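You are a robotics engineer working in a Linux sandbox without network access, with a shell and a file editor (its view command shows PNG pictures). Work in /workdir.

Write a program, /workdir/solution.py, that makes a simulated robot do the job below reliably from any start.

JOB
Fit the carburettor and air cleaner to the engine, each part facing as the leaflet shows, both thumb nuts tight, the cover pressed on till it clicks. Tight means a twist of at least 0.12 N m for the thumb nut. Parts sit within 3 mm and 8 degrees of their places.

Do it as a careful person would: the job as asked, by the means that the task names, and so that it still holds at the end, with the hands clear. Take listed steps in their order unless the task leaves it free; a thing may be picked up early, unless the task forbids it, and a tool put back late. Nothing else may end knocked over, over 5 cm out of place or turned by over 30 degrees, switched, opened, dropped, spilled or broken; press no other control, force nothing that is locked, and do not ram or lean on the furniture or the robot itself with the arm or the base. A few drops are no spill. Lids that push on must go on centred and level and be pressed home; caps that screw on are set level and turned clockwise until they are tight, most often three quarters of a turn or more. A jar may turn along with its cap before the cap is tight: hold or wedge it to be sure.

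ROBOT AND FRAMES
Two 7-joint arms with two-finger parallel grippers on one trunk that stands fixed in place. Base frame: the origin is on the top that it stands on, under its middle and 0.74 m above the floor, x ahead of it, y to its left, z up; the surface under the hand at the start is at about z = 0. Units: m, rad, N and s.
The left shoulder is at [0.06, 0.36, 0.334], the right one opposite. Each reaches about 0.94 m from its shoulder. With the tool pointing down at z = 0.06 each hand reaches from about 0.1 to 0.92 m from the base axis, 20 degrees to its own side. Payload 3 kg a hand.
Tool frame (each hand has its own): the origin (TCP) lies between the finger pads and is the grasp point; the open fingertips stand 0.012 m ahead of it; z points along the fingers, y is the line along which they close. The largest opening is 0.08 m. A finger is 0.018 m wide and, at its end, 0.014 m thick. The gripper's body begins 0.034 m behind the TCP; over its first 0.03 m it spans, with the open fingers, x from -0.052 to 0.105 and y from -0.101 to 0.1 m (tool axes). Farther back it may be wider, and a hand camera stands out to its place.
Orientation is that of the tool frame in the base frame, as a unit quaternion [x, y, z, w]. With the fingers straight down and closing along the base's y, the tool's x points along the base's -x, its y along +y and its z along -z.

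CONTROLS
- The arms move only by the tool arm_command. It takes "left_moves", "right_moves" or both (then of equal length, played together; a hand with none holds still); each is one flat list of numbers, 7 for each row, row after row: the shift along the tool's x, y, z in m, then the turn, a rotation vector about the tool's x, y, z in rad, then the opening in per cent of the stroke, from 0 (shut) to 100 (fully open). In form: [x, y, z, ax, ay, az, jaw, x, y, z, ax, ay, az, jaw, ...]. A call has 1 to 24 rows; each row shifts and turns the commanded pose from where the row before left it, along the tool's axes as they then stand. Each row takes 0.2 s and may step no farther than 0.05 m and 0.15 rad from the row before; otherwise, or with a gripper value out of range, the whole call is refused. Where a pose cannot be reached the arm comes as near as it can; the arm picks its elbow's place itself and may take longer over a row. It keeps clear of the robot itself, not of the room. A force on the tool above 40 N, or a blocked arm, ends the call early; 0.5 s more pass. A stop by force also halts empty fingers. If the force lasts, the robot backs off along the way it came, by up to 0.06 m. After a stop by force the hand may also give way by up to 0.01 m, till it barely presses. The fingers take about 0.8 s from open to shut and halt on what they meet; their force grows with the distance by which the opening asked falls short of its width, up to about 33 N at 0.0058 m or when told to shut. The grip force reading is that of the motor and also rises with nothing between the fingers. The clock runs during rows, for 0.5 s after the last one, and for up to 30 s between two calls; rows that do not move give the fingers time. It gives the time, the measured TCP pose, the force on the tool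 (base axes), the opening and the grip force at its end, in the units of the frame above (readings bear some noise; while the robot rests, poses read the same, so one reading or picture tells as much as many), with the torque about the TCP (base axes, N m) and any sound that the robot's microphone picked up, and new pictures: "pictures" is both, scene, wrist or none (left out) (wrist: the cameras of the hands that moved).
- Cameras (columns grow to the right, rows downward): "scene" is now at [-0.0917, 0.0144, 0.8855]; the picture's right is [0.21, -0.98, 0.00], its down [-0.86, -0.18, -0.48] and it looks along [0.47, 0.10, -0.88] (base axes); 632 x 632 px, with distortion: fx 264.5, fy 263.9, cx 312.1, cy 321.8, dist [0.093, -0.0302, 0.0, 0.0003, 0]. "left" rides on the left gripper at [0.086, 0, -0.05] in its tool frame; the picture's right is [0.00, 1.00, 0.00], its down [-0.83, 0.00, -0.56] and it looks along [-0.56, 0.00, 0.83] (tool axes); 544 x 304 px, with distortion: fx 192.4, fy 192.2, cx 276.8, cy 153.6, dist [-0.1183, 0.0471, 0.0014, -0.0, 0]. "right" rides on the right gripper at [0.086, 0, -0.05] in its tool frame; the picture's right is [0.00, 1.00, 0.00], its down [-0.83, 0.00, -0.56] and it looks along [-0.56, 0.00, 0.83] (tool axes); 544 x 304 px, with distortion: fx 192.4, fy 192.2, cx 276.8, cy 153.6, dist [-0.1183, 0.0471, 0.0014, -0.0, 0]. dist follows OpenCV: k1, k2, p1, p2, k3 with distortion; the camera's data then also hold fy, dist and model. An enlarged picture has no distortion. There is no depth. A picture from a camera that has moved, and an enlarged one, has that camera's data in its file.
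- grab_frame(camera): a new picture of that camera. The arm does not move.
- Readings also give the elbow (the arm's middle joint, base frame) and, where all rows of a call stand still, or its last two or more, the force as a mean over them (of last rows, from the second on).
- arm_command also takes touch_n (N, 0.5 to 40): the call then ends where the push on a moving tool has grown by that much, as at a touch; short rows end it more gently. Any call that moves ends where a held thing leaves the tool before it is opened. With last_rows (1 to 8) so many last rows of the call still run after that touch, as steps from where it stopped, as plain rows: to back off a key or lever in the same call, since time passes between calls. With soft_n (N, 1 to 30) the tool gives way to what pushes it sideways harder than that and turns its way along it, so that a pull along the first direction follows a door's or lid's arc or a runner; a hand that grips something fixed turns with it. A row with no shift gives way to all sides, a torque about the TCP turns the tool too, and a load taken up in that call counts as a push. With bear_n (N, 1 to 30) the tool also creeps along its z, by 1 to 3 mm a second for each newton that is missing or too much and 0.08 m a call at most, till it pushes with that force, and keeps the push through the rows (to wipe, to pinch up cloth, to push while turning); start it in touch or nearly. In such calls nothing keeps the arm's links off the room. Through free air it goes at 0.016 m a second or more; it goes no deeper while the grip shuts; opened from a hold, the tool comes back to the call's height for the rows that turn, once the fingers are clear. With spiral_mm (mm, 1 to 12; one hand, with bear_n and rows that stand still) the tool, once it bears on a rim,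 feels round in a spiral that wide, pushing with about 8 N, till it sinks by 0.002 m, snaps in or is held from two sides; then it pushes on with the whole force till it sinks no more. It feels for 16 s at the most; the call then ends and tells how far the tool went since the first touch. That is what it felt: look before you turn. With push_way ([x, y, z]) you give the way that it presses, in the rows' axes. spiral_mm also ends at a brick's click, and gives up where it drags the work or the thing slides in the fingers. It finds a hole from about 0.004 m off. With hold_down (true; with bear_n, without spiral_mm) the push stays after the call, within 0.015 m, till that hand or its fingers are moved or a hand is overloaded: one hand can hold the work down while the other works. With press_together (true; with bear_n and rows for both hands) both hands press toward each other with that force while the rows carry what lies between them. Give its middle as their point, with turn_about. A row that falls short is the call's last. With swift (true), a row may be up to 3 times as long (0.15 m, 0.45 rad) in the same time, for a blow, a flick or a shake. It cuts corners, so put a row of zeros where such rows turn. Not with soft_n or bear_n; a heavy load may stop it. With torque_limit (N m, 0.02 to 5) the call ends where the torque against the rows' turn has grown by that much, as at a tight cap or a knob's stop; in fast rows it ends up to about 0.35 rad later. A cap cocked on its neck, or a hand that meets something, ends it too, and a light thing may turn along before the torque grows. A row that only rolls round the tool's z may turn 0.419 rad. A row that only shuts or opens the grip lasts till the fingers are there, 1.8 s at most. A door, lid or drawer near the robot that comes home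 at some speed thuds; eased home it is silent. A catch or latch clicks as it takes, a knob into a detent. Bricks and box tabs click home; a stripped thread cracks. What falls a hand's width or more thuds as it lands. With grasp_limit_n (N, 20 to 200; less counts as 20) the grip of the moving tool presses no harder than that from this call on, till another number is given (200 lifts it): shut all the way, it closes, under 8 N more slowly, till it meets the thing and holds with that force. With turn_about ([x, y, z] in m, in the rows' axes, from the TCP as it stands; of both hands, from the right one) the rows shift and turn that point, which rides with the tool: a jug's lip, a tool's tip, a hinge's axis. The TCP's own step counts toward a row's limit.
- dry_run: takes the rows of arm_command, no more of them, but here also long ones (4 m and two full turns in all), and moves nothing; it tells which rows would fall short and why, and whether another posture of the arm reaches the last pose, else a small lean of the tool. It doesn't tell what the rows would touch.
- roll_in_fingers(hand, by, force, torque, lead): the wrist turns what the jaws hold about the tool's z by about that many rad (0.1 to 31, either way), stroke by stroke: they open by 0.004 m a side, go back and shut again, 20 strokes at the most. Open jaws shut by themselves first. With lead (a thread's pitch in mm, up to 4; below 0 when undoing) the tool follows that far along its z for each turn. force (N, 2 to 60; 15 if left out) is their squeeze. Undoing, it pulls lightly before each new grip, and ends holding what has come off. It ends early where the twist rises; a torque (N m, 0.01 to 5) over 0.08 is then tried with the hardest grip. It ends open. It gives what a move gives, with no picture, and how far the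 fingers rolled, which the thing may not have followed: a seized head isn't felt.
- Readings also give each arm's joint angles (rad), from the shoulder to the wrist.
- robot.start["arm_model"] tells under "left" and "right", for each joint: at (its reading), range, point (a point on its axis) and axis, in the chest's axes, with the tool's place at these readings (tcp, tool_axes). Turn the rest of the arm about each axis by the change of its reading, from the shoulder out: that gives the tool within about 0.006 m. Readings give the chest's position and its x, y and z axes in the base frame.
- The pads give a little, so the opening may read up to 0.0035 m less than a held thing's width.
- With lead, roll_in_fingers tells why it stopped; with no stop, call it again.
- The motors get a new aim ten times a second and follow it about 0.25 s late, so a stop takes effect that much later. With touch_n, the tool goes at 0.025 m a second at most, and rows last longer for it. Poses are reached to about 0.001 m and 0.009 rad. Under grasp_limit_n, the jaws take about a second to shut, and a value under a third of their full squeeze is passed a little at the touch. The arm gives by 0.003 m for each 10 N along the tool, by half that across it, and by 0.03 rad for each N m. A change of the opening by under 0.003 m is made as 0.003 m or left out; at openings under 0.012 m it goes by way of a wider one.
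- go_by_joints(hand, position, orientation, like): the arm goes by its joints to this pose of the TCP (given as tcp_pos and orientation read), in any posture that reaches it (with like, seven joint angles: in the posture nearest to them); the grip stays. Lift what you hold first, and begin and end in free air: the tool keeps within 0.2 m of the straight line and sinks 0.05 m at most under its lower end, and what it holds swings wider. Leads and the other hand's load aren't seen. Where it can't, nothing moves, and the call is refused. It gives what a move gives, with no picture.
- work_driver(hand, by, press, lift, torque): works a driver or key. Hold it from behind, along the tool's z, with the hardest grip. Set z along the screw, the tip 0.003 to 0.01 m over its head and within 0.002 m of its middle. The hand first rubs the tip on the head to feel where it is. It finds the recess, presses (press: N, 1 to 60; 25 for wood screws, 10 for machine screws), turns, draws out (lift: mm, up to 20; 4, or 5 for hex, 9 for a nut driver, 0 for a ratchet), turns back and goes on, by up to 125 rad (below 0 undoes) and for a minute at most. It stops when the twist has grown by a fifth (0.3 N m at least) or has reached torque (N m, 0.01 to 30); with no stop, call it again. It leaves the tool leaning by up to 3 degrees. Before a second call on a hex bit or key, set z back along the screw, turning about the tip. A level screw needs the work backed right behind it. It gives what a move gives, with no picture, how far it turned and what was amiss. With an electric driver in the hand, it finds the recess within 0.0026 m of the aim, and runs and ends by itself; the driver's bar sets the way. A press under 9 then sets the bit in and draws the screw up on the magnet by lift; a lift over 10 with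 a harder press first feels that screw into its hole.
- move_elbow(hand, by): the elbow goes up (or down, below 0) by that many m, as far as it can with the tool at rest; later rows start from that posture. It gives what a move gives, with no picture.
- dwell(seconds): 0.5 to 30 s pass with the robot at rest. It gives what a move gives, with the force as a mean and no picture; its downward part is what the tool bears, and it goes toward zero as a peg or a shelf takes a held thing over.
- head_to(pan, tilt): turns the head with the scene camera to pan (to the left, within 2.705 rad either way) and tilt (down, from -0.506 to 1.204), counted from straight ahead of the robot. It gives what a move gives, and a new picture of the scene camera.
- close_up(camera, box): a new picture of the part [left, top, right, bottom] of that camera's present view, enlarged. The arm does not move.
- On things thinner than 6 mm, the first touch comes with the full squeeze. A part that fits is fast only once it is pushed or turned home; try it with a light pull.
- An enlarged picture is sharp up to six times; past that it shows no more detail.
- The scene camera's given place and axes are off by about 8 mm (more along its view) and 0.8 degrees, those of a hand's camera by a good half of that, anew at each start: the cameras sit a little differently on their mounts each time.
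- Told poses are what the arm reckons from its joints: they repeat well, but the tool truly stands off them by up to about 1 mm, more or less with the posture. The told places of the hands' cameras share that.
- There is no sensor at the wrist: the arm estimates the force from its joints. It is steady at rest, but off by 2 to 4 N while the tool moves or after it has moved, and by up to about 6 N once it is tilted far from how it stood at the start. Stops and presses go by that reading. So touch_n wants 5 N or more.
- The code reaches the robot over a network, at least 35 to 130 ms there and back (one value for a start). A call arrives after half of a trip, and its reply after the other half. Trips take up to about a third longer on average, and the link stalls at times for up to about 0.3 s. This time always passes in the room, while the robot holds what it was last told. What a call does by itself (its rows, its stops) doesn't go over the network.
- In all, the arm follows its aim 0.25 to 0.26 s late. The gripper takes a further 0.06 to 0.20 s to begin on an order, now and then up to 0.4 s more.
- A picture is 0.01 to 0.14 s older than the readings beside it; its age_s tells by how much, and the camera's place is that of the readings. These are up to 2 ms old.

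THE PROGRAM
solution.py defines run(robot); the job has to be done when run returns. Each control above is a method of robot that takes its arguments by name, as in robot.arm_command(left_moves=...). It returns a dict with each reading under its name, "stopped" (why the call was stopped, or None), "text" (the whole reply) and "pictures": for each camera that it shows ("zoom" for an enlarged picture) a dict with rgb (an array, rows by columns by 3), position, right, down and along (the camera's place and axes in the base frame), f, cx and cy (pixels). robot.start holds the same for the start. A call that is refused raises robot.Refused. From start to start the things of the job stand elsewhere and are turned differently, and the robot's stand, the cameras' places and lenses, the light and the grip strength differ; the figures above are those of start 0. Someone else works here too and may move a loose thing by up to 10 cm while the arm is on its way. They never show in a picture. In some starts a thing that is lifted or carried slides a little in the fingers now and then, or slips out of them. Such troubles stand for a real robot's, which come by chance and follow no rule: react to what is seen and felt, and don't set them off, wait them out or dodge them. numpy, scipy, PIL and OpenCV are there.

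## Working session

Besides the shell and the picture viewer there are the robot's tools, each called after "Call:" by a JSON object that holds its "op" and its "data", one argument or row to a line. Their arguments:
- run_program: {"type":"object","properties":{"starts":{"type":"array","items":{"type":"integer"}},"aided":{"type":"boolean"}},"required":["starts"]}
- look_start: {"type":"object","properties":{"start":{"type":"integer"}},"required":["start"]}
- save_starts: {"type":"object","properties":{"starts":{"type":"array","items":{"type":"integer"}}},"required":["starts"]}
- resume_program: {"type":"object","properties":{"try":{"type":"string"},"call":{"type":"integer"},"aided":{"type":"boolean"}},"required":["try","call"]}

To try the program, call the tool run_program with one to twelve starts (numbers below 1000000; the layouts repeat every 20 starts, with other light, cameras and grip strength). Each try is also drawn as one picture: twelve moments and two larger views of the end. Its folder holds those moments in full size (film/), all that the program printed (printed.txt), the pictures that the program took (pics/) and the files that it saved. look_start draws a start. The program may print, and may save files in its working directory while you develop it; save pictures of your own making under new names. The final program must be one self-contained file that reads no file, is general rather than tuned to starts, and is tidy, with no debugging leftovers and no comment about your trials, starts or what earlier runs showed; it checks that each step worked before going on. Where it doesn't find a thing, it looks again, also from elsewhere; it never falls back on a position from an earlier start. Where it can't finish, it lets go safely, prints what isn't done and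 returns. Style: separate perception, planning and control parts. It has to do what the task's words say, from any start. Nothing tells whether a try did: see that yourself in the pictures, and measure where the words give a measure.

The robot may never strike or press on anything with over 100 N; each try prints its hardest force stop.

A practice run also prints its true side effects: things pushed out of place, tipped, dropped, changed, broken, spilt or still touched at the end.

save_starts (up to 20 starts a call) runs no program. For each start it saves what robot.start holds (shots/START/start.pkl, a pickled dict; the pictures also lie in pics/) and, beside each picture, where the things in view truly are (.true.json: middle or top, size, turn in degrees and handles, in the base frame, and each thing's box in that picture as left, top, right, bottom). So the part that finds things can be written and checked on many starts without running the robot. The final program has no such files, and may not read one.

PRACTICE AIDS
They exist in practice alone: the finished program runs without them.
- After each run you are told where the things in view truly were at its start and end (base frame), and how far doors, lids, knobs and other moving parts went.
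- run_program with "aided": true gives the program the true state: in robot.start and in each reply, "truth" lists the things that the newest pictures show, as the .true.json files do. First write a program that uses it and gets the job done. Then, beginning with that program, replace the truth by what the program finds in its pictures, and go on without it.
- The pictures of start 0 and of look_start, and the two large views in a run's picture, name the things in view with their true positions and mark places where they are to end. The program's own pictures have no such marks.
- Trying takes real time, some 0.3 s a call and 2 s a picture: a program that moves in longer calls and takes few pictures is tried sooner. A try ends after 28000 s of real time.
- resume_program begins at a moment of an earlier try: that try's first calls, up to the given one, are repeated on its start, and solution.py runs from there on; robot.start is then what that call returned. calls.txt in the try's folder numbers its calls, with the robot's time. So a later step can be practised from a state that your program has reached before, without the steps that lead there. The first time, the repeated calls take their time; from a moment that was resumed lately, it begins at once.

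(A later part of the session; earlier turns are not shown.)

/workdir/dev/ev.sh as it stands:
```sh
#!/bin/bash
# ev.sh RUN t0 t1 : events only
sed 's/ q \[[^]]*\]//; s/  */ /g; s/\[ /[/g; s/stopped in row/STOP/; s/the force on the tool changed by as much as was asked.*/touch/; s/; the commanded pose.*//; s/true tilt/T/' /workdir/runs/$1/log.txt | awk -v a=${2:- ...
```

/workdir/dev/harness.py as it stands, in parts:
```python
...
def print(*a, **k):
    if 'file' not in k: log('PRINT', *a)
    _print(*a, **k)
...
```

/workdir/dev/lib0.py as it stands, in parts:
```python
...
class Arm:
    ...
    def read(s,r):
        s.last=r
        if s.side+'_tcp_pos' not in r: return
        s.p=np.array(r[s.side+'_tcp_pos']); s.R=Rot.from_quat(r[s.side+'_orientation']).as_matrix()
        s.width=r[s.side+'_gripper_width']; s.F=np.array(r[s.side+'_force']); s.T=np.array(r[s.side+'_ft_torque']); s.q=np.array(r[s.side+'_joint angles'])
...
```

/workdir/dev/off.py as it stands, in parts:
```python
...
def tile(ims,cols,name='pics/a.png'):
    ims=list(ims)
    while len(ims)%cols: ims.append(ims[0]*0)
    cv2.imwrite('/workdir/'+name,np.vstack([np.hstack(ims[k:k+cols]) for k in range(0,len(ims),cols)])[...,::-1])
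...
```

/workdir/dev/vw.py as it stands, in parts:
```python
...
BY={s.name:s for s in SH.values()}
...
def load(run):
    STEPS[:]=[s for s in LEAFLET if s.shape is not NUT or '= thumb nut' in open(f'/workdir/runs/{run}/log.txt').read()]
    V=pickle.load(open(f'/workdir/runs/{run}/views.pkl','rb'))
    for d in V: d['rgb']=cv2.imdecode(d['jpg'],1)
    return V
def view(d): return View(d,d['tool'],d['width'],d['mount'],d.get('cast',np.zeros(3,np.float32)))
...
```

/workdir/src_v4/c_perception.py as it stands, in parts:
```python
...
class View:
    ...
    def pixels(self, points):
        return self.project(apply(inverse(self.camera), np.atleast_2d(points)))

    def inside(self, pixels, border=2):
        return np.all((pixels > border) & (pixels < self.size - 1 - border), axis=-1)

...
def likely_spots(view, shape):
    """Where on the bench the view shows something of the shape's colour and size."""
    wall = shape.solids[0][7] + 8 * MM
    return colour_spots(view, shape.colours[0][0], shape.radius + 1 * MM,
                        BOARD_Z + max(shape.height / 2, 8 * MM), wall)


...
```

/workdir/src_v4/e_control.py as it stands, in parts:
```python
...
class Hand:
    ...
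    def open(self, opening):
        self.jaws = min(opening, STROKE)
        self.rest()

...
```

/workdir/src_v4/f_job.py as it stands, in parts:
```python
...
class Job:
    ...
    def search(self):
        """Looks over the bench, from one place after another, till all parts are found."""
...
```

Call:
{"op": "run_program", "data": {
  "starts": [62,64,61,67],
  "aided": true
}}

```text
start 62: the program ran to its end; ended at 45 s after 37 calls; force stops 0; side effects: none; picture: runs/020_start62/film.png
truly, at the start (base frame, m): intake gasket middle [0.29, 0.225, 0.02], turned -90.0 degrees; insulator block middle [0.217, 0.388, 0.015], turned 115.0 degrees; baffle plate middle [0.299, 0.415, 0.031], turned -90.0 degrees; intake gasket middle [0.37, 0.225, 0.02], turned -90.0 degrees; new carburettor middle [0.428, 0.365, 0.027], turned 95.0 degrees; filter base middle [0.437, -0.145, 0.017], turned -90.0 degrees; pleated element middle [0.462, -0.328, 0.026], turned 109.0 degrees; pre-filter sleeve middle [0.233, -0.131, 0.025], turned 93.0 degrees; thumb nut middle [0.286, 0.106, 0.019], turned -172.0 degrees; thumb nut middle [0.229, -0.039, 0.019], turned -91.0 degrees; filter cover middle [0.254, -0.317, 0.037], turned 65.0 degrees; intake leaflet middle [0.648, 0.048, 0.133], turned -92.0 degrees; short engine middle [0.375, 0.055, 0.09], turned -90.0 degrees; intake kit board middle [0.375, 0.05, 0.01], turned -90.0 degrees
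truly, at the end (base frame, m): intake gasket middle [0.29, 0.225, 0.02], turned -90.0 degrees; insulator block middle [0.217, 0.388, 0.015], turned 115.0 degrees; baffle plate middle [0.299, 0.415, 0.031], turned -90.0 degrees; intake gasket middle [0.37, 0.225, 0.02], turned -90.0 degrees; new carburettor middle [0.428, 0.365, 0.027], turned 95.0 degrees; filter base middle [0.437, -0.145, 0.017], turned -90.0 degrees; pleated element middle [0.462, -0.328, 0.026], turned 109.0 degrees; pre-filter sleeve middle [0.233, -0.131, 0.025], turned 93.0 degrees; thumb nut middle [0.286, 0.106, 0.019], turned -172.0 degrees; thumb nut middle [0.229, -0.039, 0.019], turned -91.0 degrees; filter cover middle [0.254, -0.317, 0.037], turned 65.0 degrees; towel middle [0.338, 0.604, 0.022], its own corners [[0.307, 0.686, 0.003], [0.23, 0.609, 0.008], [0.449, 0.548, 0.003], [0.395, 0.674, 0.021]], 25% lying open

start 64: the program ran to its end; ended at 45 s after 37 calls; force stops 0; side effects: none; picture: runs/020_start64/film.png
truly, at the start (base frame, m): intake gasket middle [0.29, 0.125, 0.02], turned -90.0 degrees; insulator block middle [0.22, 0.259, 0.016], turned -110.0 degrees; baffle plate middle [0.299, 0.315, 0.031], turned -90.0 degrees; intake gasket middle [0.37, 0.125, 0.02], turned -90.0 degrees; new carburettor middle [0.441, 0.238, 0.027], turned 149.0 degrees; filter base middle [0.437, -0.245, 0.017], turned -90.0 degrees; pleated element middle [0.471, -0.375, 0.026], turned 74.0 degrees; pre-filter sleeve middle [0.288, -0.24, 0.025], turned -90.0 degrees; thumb nut middle [0.33, 0.256, 0.019], turned 81.0 degrees; thumb nut middle [0.174, -0.205, 0.009], turned -173.0 degrees; filter cover middle [0.259, -0.398, 0.038], turned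 -136.0 degrees; intake leaflet middle [0.643, -0.029, 0.133], turned -91.0 degrees; short engine middle [0.375, -0.045, 0.09], turned -90.0 degrees
truly, at the end (base frame, m): intake gasket middle [0.29, 0.125, 0.02], turned -90.0 degrees; insulator block middle [0.22, 0.259, 0.016], turned -110.0 degrees; baffle plate middle [0.299, 0.315, 0.031], turned -90.0 degrees; intake gasket middle [0.37, 0.125, 0.02], turned -90.0 degrees; new carburettor middle [0.441, 0.238, 0.027], turned 149.0 degrees; filter base middle [0.437, -0.245, 0.017], turned -90.0 degrees; pleated element middle [0.471, -0.375, 0.026], turned 74.0 degrees; pre-filter sleeve middle [0.288, -0.24, 0.025], turned -90.0 degrees; thumb nut middle [0.33, 0.256, 0.019], turned 81.0 degrees; thumb nut middle [0.174, -0.205, 0.009], turned -173.0 degrees; filter cover middle [0.259, -0.398, 0.038], turned -136.0 degrees; short engine middle [0.375, -0.045, 0.09], turned -90.0 degrees; intake kit board middle [0.375, -0.05, 0.01], turned -90.0 degrees

start 61: the program ran to its end; ended at 171 s after 133 calls; force stops 0; side effects: none; picture: runs/020_start61/film.png
truly, at the start (base frame, m): intake gasket middle [0.29, 0.225, 0.02], turned -90.0 degrees; baffle plate middle [0.299, 0.415, 0.031], turned -90.0 degrees; intake gasket middle [0.37, 0.225, 0.02], turned -90.0 degrees; new carburettor middle [0.455, 0.32, 0.027], turned -156.0 degrees; filter base middle [0.437, -0.145, 0.017], turned -90.0 degrees; pleated element middle [0.516, -0.302, 0.026], turned -96.0 degrees; pre-filter sleeve middle [0.288, -0.14, 0.025], turned -90.0 degrees; thumb nut middle [0.382, 0.365, 0.019], turned 5.0 degrees; thumb nut middle [0.185, 0.073, 0.009], turned 144.0 degrees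; filter cover middle [0.271, -0.307, 0.038], turned -143.0 degrees; intake leaflet middle [0.645, 0.05, 0.133], turned -90.0 degrees; short engine middle [0.375, 0.055, 0.09], turned -90.0 degrees; towel middle [0.338, 0.604, 0.022], its own corners [[0.307, 0.686, 0.003], [0.23, 0.609, 0.008], [0.449, 0.548, 0.003], [0.395, 0.674, 0.021]], 25% lying open; intake kit board middle [0.375, 0.05, 0.01], turned -90.0 degrees
truly, at the end (base frame, m): intake gasket middle [0.29, 0.225, 0.02], turned -90.0 degrees; insulator block middle [0.211, 0.436, 0.014], turned -43.0 degrees; baffle plate middle [0.452, 0.231, 0.022], turned -90.0 degrees; intake gasket middle [0.375, -0.252, 0.011], turned -96.0 degrees; new carburettor middle [0.454, 0.32, 0.027], turned -157.0 degrees; filter base middle [0.437, -0.145, 0.017], turned -90.0 degrees; pleated element middle [0.516, -0.302, 0.026], turned -96.0 degrees; pre-filter sleeve middle [0.288, -0.14, 0.025], turned -90.0 degrees; thumb nut middle [0.382, 0.365, 0.019], turned 5.0 degrees; thumb nut middle [0.185, 0.073, 0.009], turned 144.0 degrees; filter cover middle [0.271, -0.307, 0.038], turned -143.0 degrees; short engine middle [0.375, 0.055, 0.09], turned -90.0 degrees; intake kit board middle [0.375, 0.05, 0.01], turned -90.0 degrees; intake leaflet middle [0.645, 0.05, 0.133], turned -90.0 degrees; towel middle [0.338, 0.604, 0.022], its own corners [[0.307, 0.686, 0.003], [0.23, 0.609, 0.008], [0.449, 0.548, 0.003], [0.395, 0.674, 0.021]], 25% lying open

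start 67: the program ran to its end; ended at 266 s after 216 calls; force stops 1, the hardest at 40 N; side effects: none; picture: runs/020_start67/film.png
truly, at the start (base frame, m): intake gasket middle [0.29, 0.125, 0.02], turned -90.0 degrees; insulator block middle [0.21, 0.156, 0.014], turned 140.0 degrees; baffle plate middle [0.299, 0.315, 0.031], turned -90.0 degrees; intake gasket middle [0.37, 0.125, 0.02], turned -90.0 degrees; new carburettor middle [0.395, 0.346, 0.027], turned 25.0 degrees; filter base middle [0.437, -0.245, 0.017], turned -90.0 degrees; pleated element middle [0.489, -0.398, 0.026], turned 141.0 degrees; pre-filter sleeve middle [0.288, -0.24, 0.025], turned -90.0 degrees; thumb nut middle [0.33, 0.222, 0.019], turned -81.0 degrees; thumb nut middle [0.26, -0.151, 0.019], turned 40.0 degrees; filter cover middle [0.299, -0.407, 0.038], turned 83.0 degrees; intake leaflet middle [0.646, -0.044, 0.133], turned -88.0 degrees
truly, at the end (base frame, m): intake gasket middle [0.455, 0.131, 0.011], turned -91.0 degrees; insulator block middle [0.21, 0.156, 0.014], turned 140.0 degrees; baffle plate middle [0.454, 0.294, 0.022], turned -89.0 degrees; intake gasket middle [0.37, 0.125, 0.02], turned -90.0 degrees; new carburettor middle [0.395, 0.346, 0.027], turned 25.0 degrees; filter base middle [0.437, -0.245, 0.017], turned -90.0 degrees; pleated element middle [0.489, -0.398, 0.026], turned 141.0 degrees; pre-filter sleeve middle [0.288, -0.24, 0.025], turned -90.0 degrees; thumb nut middle [0.33, 0.222, 0.019], turned -81.0 degrees; thumb nut middle [0.26, -0.151, 0.019], turned 40.0 degrees; filter cover middle [0.299, -0.407, 0.038], turned 83.0 degrees; towel middle [0.338, 0.504, 0.022], its own corners [[0.307, 0.586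, 0.003], [0.23, 0.509, 0.008], [0.449, 0.448, 0.003], [0.395, 0.574, 0.021]], 25% lying open; short engine middle [0.375, -0.045, 0.09], turned -90.0 degrees; intake kit board middle [0.375, -0.05, 0.01], turned -90.0 degrees; intake leaflet middle [0.646, -0.044, 0.133], turned -88.0 degrees
```

```bash
cd /workdir && grep "YP" runs/020_start62/log.txt | head -2 | cut -c1-900; for s in 62 64; do grep "YP\|no gate\|shoulder" runs/020_start$s/log.txt | sed -E 's/ +/ /g' | python3 -c "
import sys,re
for l in sys.stdin:
    m=re.search(r'YP (\S+) (\S+)',l)
    if not m: print(l.strip()[:150]); continue
    r=re.findall(r'row (\d+)[^|;]*?: ([^;]*); short by ([\d.]+) m',l)
    print(m.group(1),m.group(2),[(310-10*(int(a)-1),b[-22:],c) for a,b,c in r[:2]])
"; done; for s in 61 67; do G='BARE|NO FETCH|STOP|bare track|Trace|Error' W=170 dev/ev.sh 020_start$s 60; done
```

```text
   4.7 YP 0 22 left hand would fall short: row 15, 16, 17, 18, 19, 20, 21, 22, 23, 24 (row 15: the arm would meet the robot's body; short by 0.006 m and 0.0 rad; no clear posture reaches the last pose from here)
   5.8 YP 0 32 left hand would fall short: row 17, 18, 19, 20, 21, 22, 23, 24 (row 17: joint 4 at its end (1 is at the shoulder); short by 0.013 m and 0.0 rad; no clear posture reaches the last pose from here)
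3.1 shoulder [ 60. 360. 333.9] [ 59.8 -360. 333.9]
0 22 [(170, " meet the robot's body", '0.006')]
0 32 [(150, '(1 is at the shoulder)', '0.013')]
0 42 [(130, " meet the robot's body", '0.009')]
0 52 [(110, " meet the robot's body", '0.012')]
30 32 [(150, " meet the robot's body", '0.006')]
30 52 [(120, " meet the robot's body", '0.004')]
-30 32 [(160, '(1 is at the shoulder)', '0.004')]
-30 52 [(120, " meet the robot's body", '0.01')]
60 42 [(140, " meet the robot's body", '0.01')]
-60 42 [(150, " meet the robot's body", '0.01')]
90 0 [(190, " meet the robot's body", '0.011')]
-90 0 [(200, '(1 is at the shoulder)', '0.011')]
90 22 [(190, '(1 is at the shoulder)', '0.01')]
180 0 [(150, " meet the robot's body", '0.004')]
180 -22 [(180, '(1 is at the shoulder)', '0.007')]
180 -40 [(120, '(1 is at the shoulder)', '0.009')]
150 -25 [(180, '(1 is at the shoulder)', '0.008')]
-150 -25 [(150, '(1 is at the shoulder)', '0.007')]
2.7 shoulder [ 60.1 360. 334. ] [ 60.1 -360. 334. ]
0 22 [(170, " meet the robot's body", '0.01')]
0 32 [(150, '(1 is at the shoulder)', '0.012')]
0 42 [(140, " meet the robot's body", '0.004')]
0 52 [(120, " meet the robot's body", '0.006')]
30 32 [(150, " meet the robot's body", '0.008')]
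30 52 [(120, " meet the robot's body", '0.011')]
-30 32 [(160, " meet the robot's body", '0.004')]
-30 52 [(120, " meet the robot's body", '0.01')]
60 42 [(150, " meet the robot's body", '0.011')]
-60 42 [(150, " meet the robot's body", '0.009')]
90 0 [(200, " meet the robot's body", '0.005')]
-90 0 [(200, " meet the robot's body", '0.009')]
90 22 [(200, " meet the robot's body", '0.005')]
180 0 [(150, " meet the robot's body", '0.008')]
180 -22 [(180, '(1 is at the shoulder)', '0.007')]
180 -40 [(120, '(1 is at the shoulder)', '0.009')]
150 -25 [(180, '(1 is at the shoulder)', '0.008')]
-150 -25 [(150, '(1 is at the shoulder)', '0.007')]
 87.8 #77 r arm 14 {'touch_n': 7} p [377.2 -249.6 22.4] F [-0.1 -0.8 2.6] w 54.0 g 0 STOP 13 (right hand): touch
 89.5 BARE gasket 7 20 36.8 22.599999999999998
 91.8 BARE lifted 36.8
 91.8 v39 bare track gasket sup 0.98 col 0.97 [376.9 -251.7 30. ] tilt 0.0 yaw 84.6 ERR [0.9 -0.7 0. ] T 0 yaw -96.0
 109.2 #90 r arm 14 {'touch_n': 15} p [376.8 -251.1 22.7] F [0.5 0.3 -0.9] w 53.8 g 0 STOP 14 (right hand): touch
 111.0 BARE gasket 15 20 36.8 22.5
 113.3 BARE lifted 36.8
 113.3 v41 bare track gasket sup 0.97 col 0.97 [376.8 -251.7 30.1] tilt 0.0 yaw 84.7 ERR [0.8 -0.7 0.1] T 0 yaw -96.0
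 130.1 #103 r arm 14 {'touch_n': 7} p [375.8 -251. 22.3] F [-2.2 -0.8 0.3] w 53.8 g 0 STOP 12 (right hand): touch
 131.4 BARE gasket 7 200 36.0 22.3
 133.7 BARE lifted 36.0
 133.7 v43 bare track gasket sup 0.99 col 0.97 [376.1 -251.7 30. ] tilt 0.0 yaw 84.6 ERR [1.1 0.3 -0. ] T 0 yaw -96.0
 165.4 #128 l arm 6 {'touch_n': 7.0} p [456. 231.1 24.6] F [-1.5 0.4 -0.3] w 67.6 g 20 STOP 6 (left hand): touch
 170.9 NO FETCH
 107.5 #113 l arm 6 {'touch_n': 7.0} p [454.9 129.5 22.4] F [-0.2 -2. 0.6] w 36.8 g 19 STOP 6 (left hand): touch
 122.9 #122 l arm 14 {'touch_n': 7} p [455.6 130.2 22.5] F [-1.6 -1.4 0.4] w 53.9 g 0 STOP 13 (left hand): touch
 124.5 BARE gasket 7 20 36.5 22.599999999999998
 126.9 BARE lifted 36.5
 126.9 v75 bare track gasket sup 0.96 col 0.89 [454.4 129.5 30.5] tilt 0.0 yaw 90.2 ERR [-0.6 -0.5 0.5] T 0 yaw -91.0
 144.5 #135 l arm 14 {'touch_n': 15} p [455. 130.1 22.4] F [1.2 -0.5 -0.2] w 54.5 g 0 STOP 14 (left hand): touch
 146.5 BARE gasket 15 20 36.8 22.4
 148.9 BARE lifted 36.8
 148.9 v77 bare track gasket sup 0.98 col 0.91 [454.1 129.7 30.4] tilt 0.0 yaw 90.1 ERR [-0.9 -0.3 -0.6] T 0 yaw -91.0
 166.4 #148 l arm 14 {'touch_n': 7} p [455.1 130.7 22.5] F [-1.2 -0.9 -1.1] w 53.9 g 0 STOP 14 (left hand): touch
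 167.8 BARE gasket 7 200 36.5 22.4
 170.2 BARE lifted 36.5
 170.2 v79 bare track gasket sup 1.00 col 0.90 [453.8 129.8 30.3] tilt 0.0 yaw 90.0 ERR [-1.2 -0.2 -0.7] T 0 yaw -91.0
 199.7 #172 l arm 6 {'touch_n': 7.0} p [457.3 289.2 24.8] F [-0.1 -3.5 0.7] w 67.6 g 20 STOP 6 (left hand): touch
 213.2 #181 l arm 14 {'touch_n': 7} p [457. 290.3 22.9] F [0. -0.7 0.1] w 79.5 g 0 stops so far: 1, the hardest at 40 N | STOP 13 (left hand): the force on the tool passe
 214.8 BARE baffle plate 7 20 67.6 22.8
 215.7 #183 l arm 4 p [456.6 290.3 32.5] F [-1.1 -1.2 0.3] w 56.8 g 0 stops so far: 1, the hardest at 40 N | STOP 3 (left hand): the held thing left the tool
 216.6 BARE lifted 32.5
 216.6 v84 bare track baffle plate sup 0.92 col 0.61 [456.1 292.8 10.4] tilt 0.0 yaw -88.9 ERR [1.1 -0.2 -0.4] T 0 yaw -89.0
 234.3 #194 l arm 14 {'touch_n': 15} p [457. 294. 22.6] F [0.4 -0.9 -0.5] w 79.8 g 0 stops so far: 1, the hardest at 40 N | STOP 14 (left hand): touch
 235.9 BARE baffle plate 15 20 67.6 22.5
 238.3 BARE lifted 67.6
 238.3 v86 bare track baffle plate sup 0.80 col 0.63 [455.3 292.9 30.7] tilt 0.0 yaw -89.1 ERR [0.3 -1.1 -0.1] T 0 yaw -89.0
 253.9 #207 l arm 14 {'touch_n': 7} p [456.2 294.1 22.7] F [0.4 -1.6 -0.9] w 79.5 g 0 stops so far: 1, the hardest at 40 N | STOP 14 (left hand): touch
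 255.8 BARE baffle plate 7 200 67.3 22.599999999999998
 258.2 BARE lifted 67.3
 258.2 v88 bare track baffle plate sup 0.87 col 0.62 [454.2 293.1 31.2] tilt 0.0 yaw -88.9 ERR [0.2 -0.9 0.4] T 0 yaw -89.0
```

```bash
cd /workdir; G='PLAN|PRINT|DROP|DRY|STOP|reach| v[0-9]+ .*nut sup (0.[7-9]|1)' X='pick refine|pick settle|sight_' W=250 dev/ev.sh 019_start60 260 | head -40
```

```text
 260.5 PLAN filter base right angle 0 relpitch 0 tilt 0 cost 0.89 [0.7 -0.1 0. 2.3 0. 1. -0.9]
 275.0 #227 r arm 5 {'touch_n': 7.0} p [437.2 -45.2 26.3] F [0.3 0.3 1. ] w 75.9 g 0 STOP 5 (right hand): touch
 291.5 PLAN thumb nut right angle 0 relpitch 90 tilt 1 cost 1.55 [1.3 0. -0.1 2.1 0. 1. 1.2]
 297.3 v86 pick track thumb nut sup 0.97 col 0.51 [205.9 205.7 9.6] tilt 89.5 yaw 90.8 ERR [-0.1 -0.3 1.6] T 90 yaw -90.0
 300.6 v87 pick track thumb nut sup 1.00 col 0.30 [206.7 206. 8.1] tilt 92.4 yaw 90.6 ERR [0.7 -0. 0.1] T 90 yaw -90.0
 306.7 DROP thumb nut [223.7 181.8 179.9]
 309.2 PRINT thumb nut: (test) let go
 315.1 v89 seek identify thumb nut sup 0.96 col 0.54 [134.5 175.5 15.1] tilt 91.4 yaw 74.3 ERR [2.5 -2.5 7.1] T 90 yaw 73.0
 315.1 PLAN thumb nut right angle 0 relpitch 74 tilt 17 cost 1.82 [1. -0.1 0.2 2.3 0.4 1. -1.9]
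 321.8 v90 pick track thumb nut sup 1.00 col 0.25 [131.9 178.5 8. ] tilt 92.3 yaw 73.4 ERR [-0.1 0.5 0. ] T 90 yaw 73.0
 325.1 v91 pick track thumb nut sup 0.98 col 0.12 [131. 178.6 8.2] tilt 91.9 yaw 73.5 ERR [-1. 0.6 0.2] T 90 yaw 73.0
 330.3 DROP thumb nut [154.7 169.8 74.1]
 332.6 PRINT thumb nut: (test) let go
 341.7 v95 seek identify thumb nut sup 0.76 col 0.50 [322. 1.3 20.6] tilt 99.0 yaw 141.4 ERR [137. -10.7 11.6] T 0 yaw -80.0
 347.9 v98 seek identify thumb nut sup 0.89 col 0.58 [102.6 187.9 14.4] tilt 90.7 yaw 73.6 ERR [2.6 1.9 6.4] T 90 yaw 74.0
 347.9 PLAN thumb nut right angle 0 relpitch 104 tilt 13 cost 1.73 [1.1 -0.2 0.2 2.4 0.3 1. -1.8]
 355.1 #290 DRY right hand would fall short: row 8 (row 8: the arm would meet the robot's body; short by 0.034 m and 0.0 rad; no clear posture reaches the last pose from here; it does with the tool turned by [0.244, -0.07, -0.052] rad about the base 
 355.1 PLAN thumb nut right angle 0 relpitch 104 tilt 13 cost 1.75 [1.5 -0.2 -0.1 2.4 0.2 0.9 -1.7]
 356.6 #292 DRY right hand would fall short: row 8 (row 8: the arm would meet the robot's body; short by 0.034 m and 0.0 rad; no clear posture reaches the last pose from here; it does with the tool turned by [0.244, -0.07, -0.052] rad about the base 
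 356.6 PLAN thumb nut right angle 0 relpitch 104 tilt 13 cost 2.72 [1.1 -0.2 0.2 2.4 0.3 1. -1.8]
 360.1 v99 pick track thumb nut sup 0.99 col 0.60 [100. 186. 8.4] tilt 87.8 yaw 73.8 ERR [-0. 0. 0.4] T 90 yaw 74.0
 363.3 v100 pick track thumb nut sup 1.00 col 0.10 [98.8 186.8 8.2] tilt 88.1 yaw 73.8 ERR [-1.2 0.8 0.2] T 90 yaw 74.0
 365.6 #300 r arm 4 {'touch_n': 7.0} p [106.7 184.6 19.6] F [-0.3 0.3 -1.1] w 28.0 g 0 right hand out of reach, approached as far as the arm can: row 4 (row 4: the arm would meet the robot's body; short by 0.003 m and 0.0 rad)
 365.6 PRINT thumb nut: the fingers touched something on the way down
 367.1 PRINT thumb nut: the arm fell short
 373.8 v104 seek identify thumb nut sup 0.76 col 0.50 [322.7 1.7 17.9] tilt 99.4 yaw 139.9 ERR [137.7 -10.3 8.9] T 0 yaw -80.0
 373.8 v106 seek identify thumb nut sup 0.70 col 0.68 [287.1 12.9 21.4] tilt 101.7 yaw 0.8 ERR [102.1 0.9 12.4] T 0 yaw -80.0
 380.5 v111 seek identify thumb nut sup 0.89 col 0.59 [103.3 186.8 15.4] tilt 90.3 yaw 74.0 ERR [3.3 0.8 7.4] T 90 yaw 74.0
 382.2 v116 seek identify thumb nut sup 0.76 col 0.84 [234.4 -56.1 17.3] tilt 93.3 yaw 86.7 ERR [49.4 -68.1 8.3] T 0 yaw -80.0
 389.5 v118 seek identify thumb nut sup 0.92 col 1.00 [185.2 10.9 8.9] tilt 0.0 yaw 0.0 ERR [0.2 -1.1 -0.1] T 0 yaw -80.0
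 389.5 PLAN thumb nut right angle 0 relpitch 104 tilt 14 cost 1.69 [1.1 -0.2 0.2 2.4 0.3 1. -1.8]
 394.8 #328 DRY right hand would fall short: row 8 (row 8: the arm would meet the robot's body; short by 0.03 m and 0.0 rad; no clear posture reaches the last pose from here; it does with the tool turned by [0.244, -0.07, -0.07] rad about the base ax
 394.8 PLAN thumb nut right angle 0 relpitch 104 tilt 14 cost 1.71 [1.4 -0.2 -0.1 2.4 0.3 1. -1.7]
 396.4 #330 DRY right hand would fall short: row 8 (row 8: the arm would meet the robot's body; short by 0.03 m and 0.0 rad; no clear posture reaches the last pose from here; it does with the tool turned by [0.244, -0.07, -0.07] rad about the base ax
 396.4 PLAN thumb nut right angle 0 relpitch 104 tilt 14 cost 2.68 [1.1 -0.2 0.2 2.4 0.3 1. -1.8]
 399.6 v119 pick track thumb nut sup 1.00 col 0.56 [99.8 186.1 8.5] tilt 87.8 yaw 74.1 ERR [-0.2 0.1 0.5] T 90 yaw 74.0
 402.8 v120 pick track thumb nut sup 0.99 col 0.13 [99.7 186.1 8.6] tilt 90.2 yaw 73.5 ERR [-0.3 0.1 0.6] T 90 yaw 74.0
 404.9 #338 r arm 4 {'touch_n': 7.0} p [107.3 184.7 27.2] F [0.5 0.7 -1. ] w 28.0 g 0 right hand out of reach, approached as far as the arm can: row 3 (row 3: the arm would meet the robot's body; short by 0.005 m and 0.0 rad)
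 404.9 PRINT thumb nut: the fingers touched something on the way down
 406.4 PRINT thumb nut: the arm fell short
```

```bash
cd /workdir && cat > dev/t24.py <<'E'
exec(open('/workdir/dev/vw.py').read().split("if __name__")[0])
V=load(sys.argv[1]); sh=BY[sys.argv[2]]; t0=float(sys.argv[3]); c=np.array(eval(sys.argv[4])); ims=[]
for i,d in enumerate(V):
    if d['tag'] in('search','overview') and d['t']>t0:
        v=view(d); 
        if not v.inside(v.pixels(c))[0]: continue
        S=likely_spots(v,sh); print(i,[(k,(s*1000).round().tolist()) for k,s in enumerate(S) if np.linalg.norm(s-c)<.08],len(S))
        px=v.pixels(c)[0]; M=np.array([[5,0,150-5*px[0]],[0,5,150-5*px[1]]]); ims+= [cv2.warpAffine(v.rgb,M,(300,300),flags=cv2.INTER_CUBIC)]
tile(ims[:5],5)
E
python3 dev/t24.py 019_start65 "baffle plate" 176 "(.385,.204,.03)"
```

```text
55 [(6, [385.0, 194.0, 18.0])] 15
59 [(1, [385.0, 186.0, 18.0])] 20
63 [(3, [385.0, 189.0, 18.0])] 14
66 [(7, [385.0, 189.0, 18.0])] 19
69 [(1, [385.0, 182.0, 18.0])] 18
78 [(6, [381.0, 189.0, 18.0])] 15
83 [(3, [378.0, 189.0, 18.0])] 21
```

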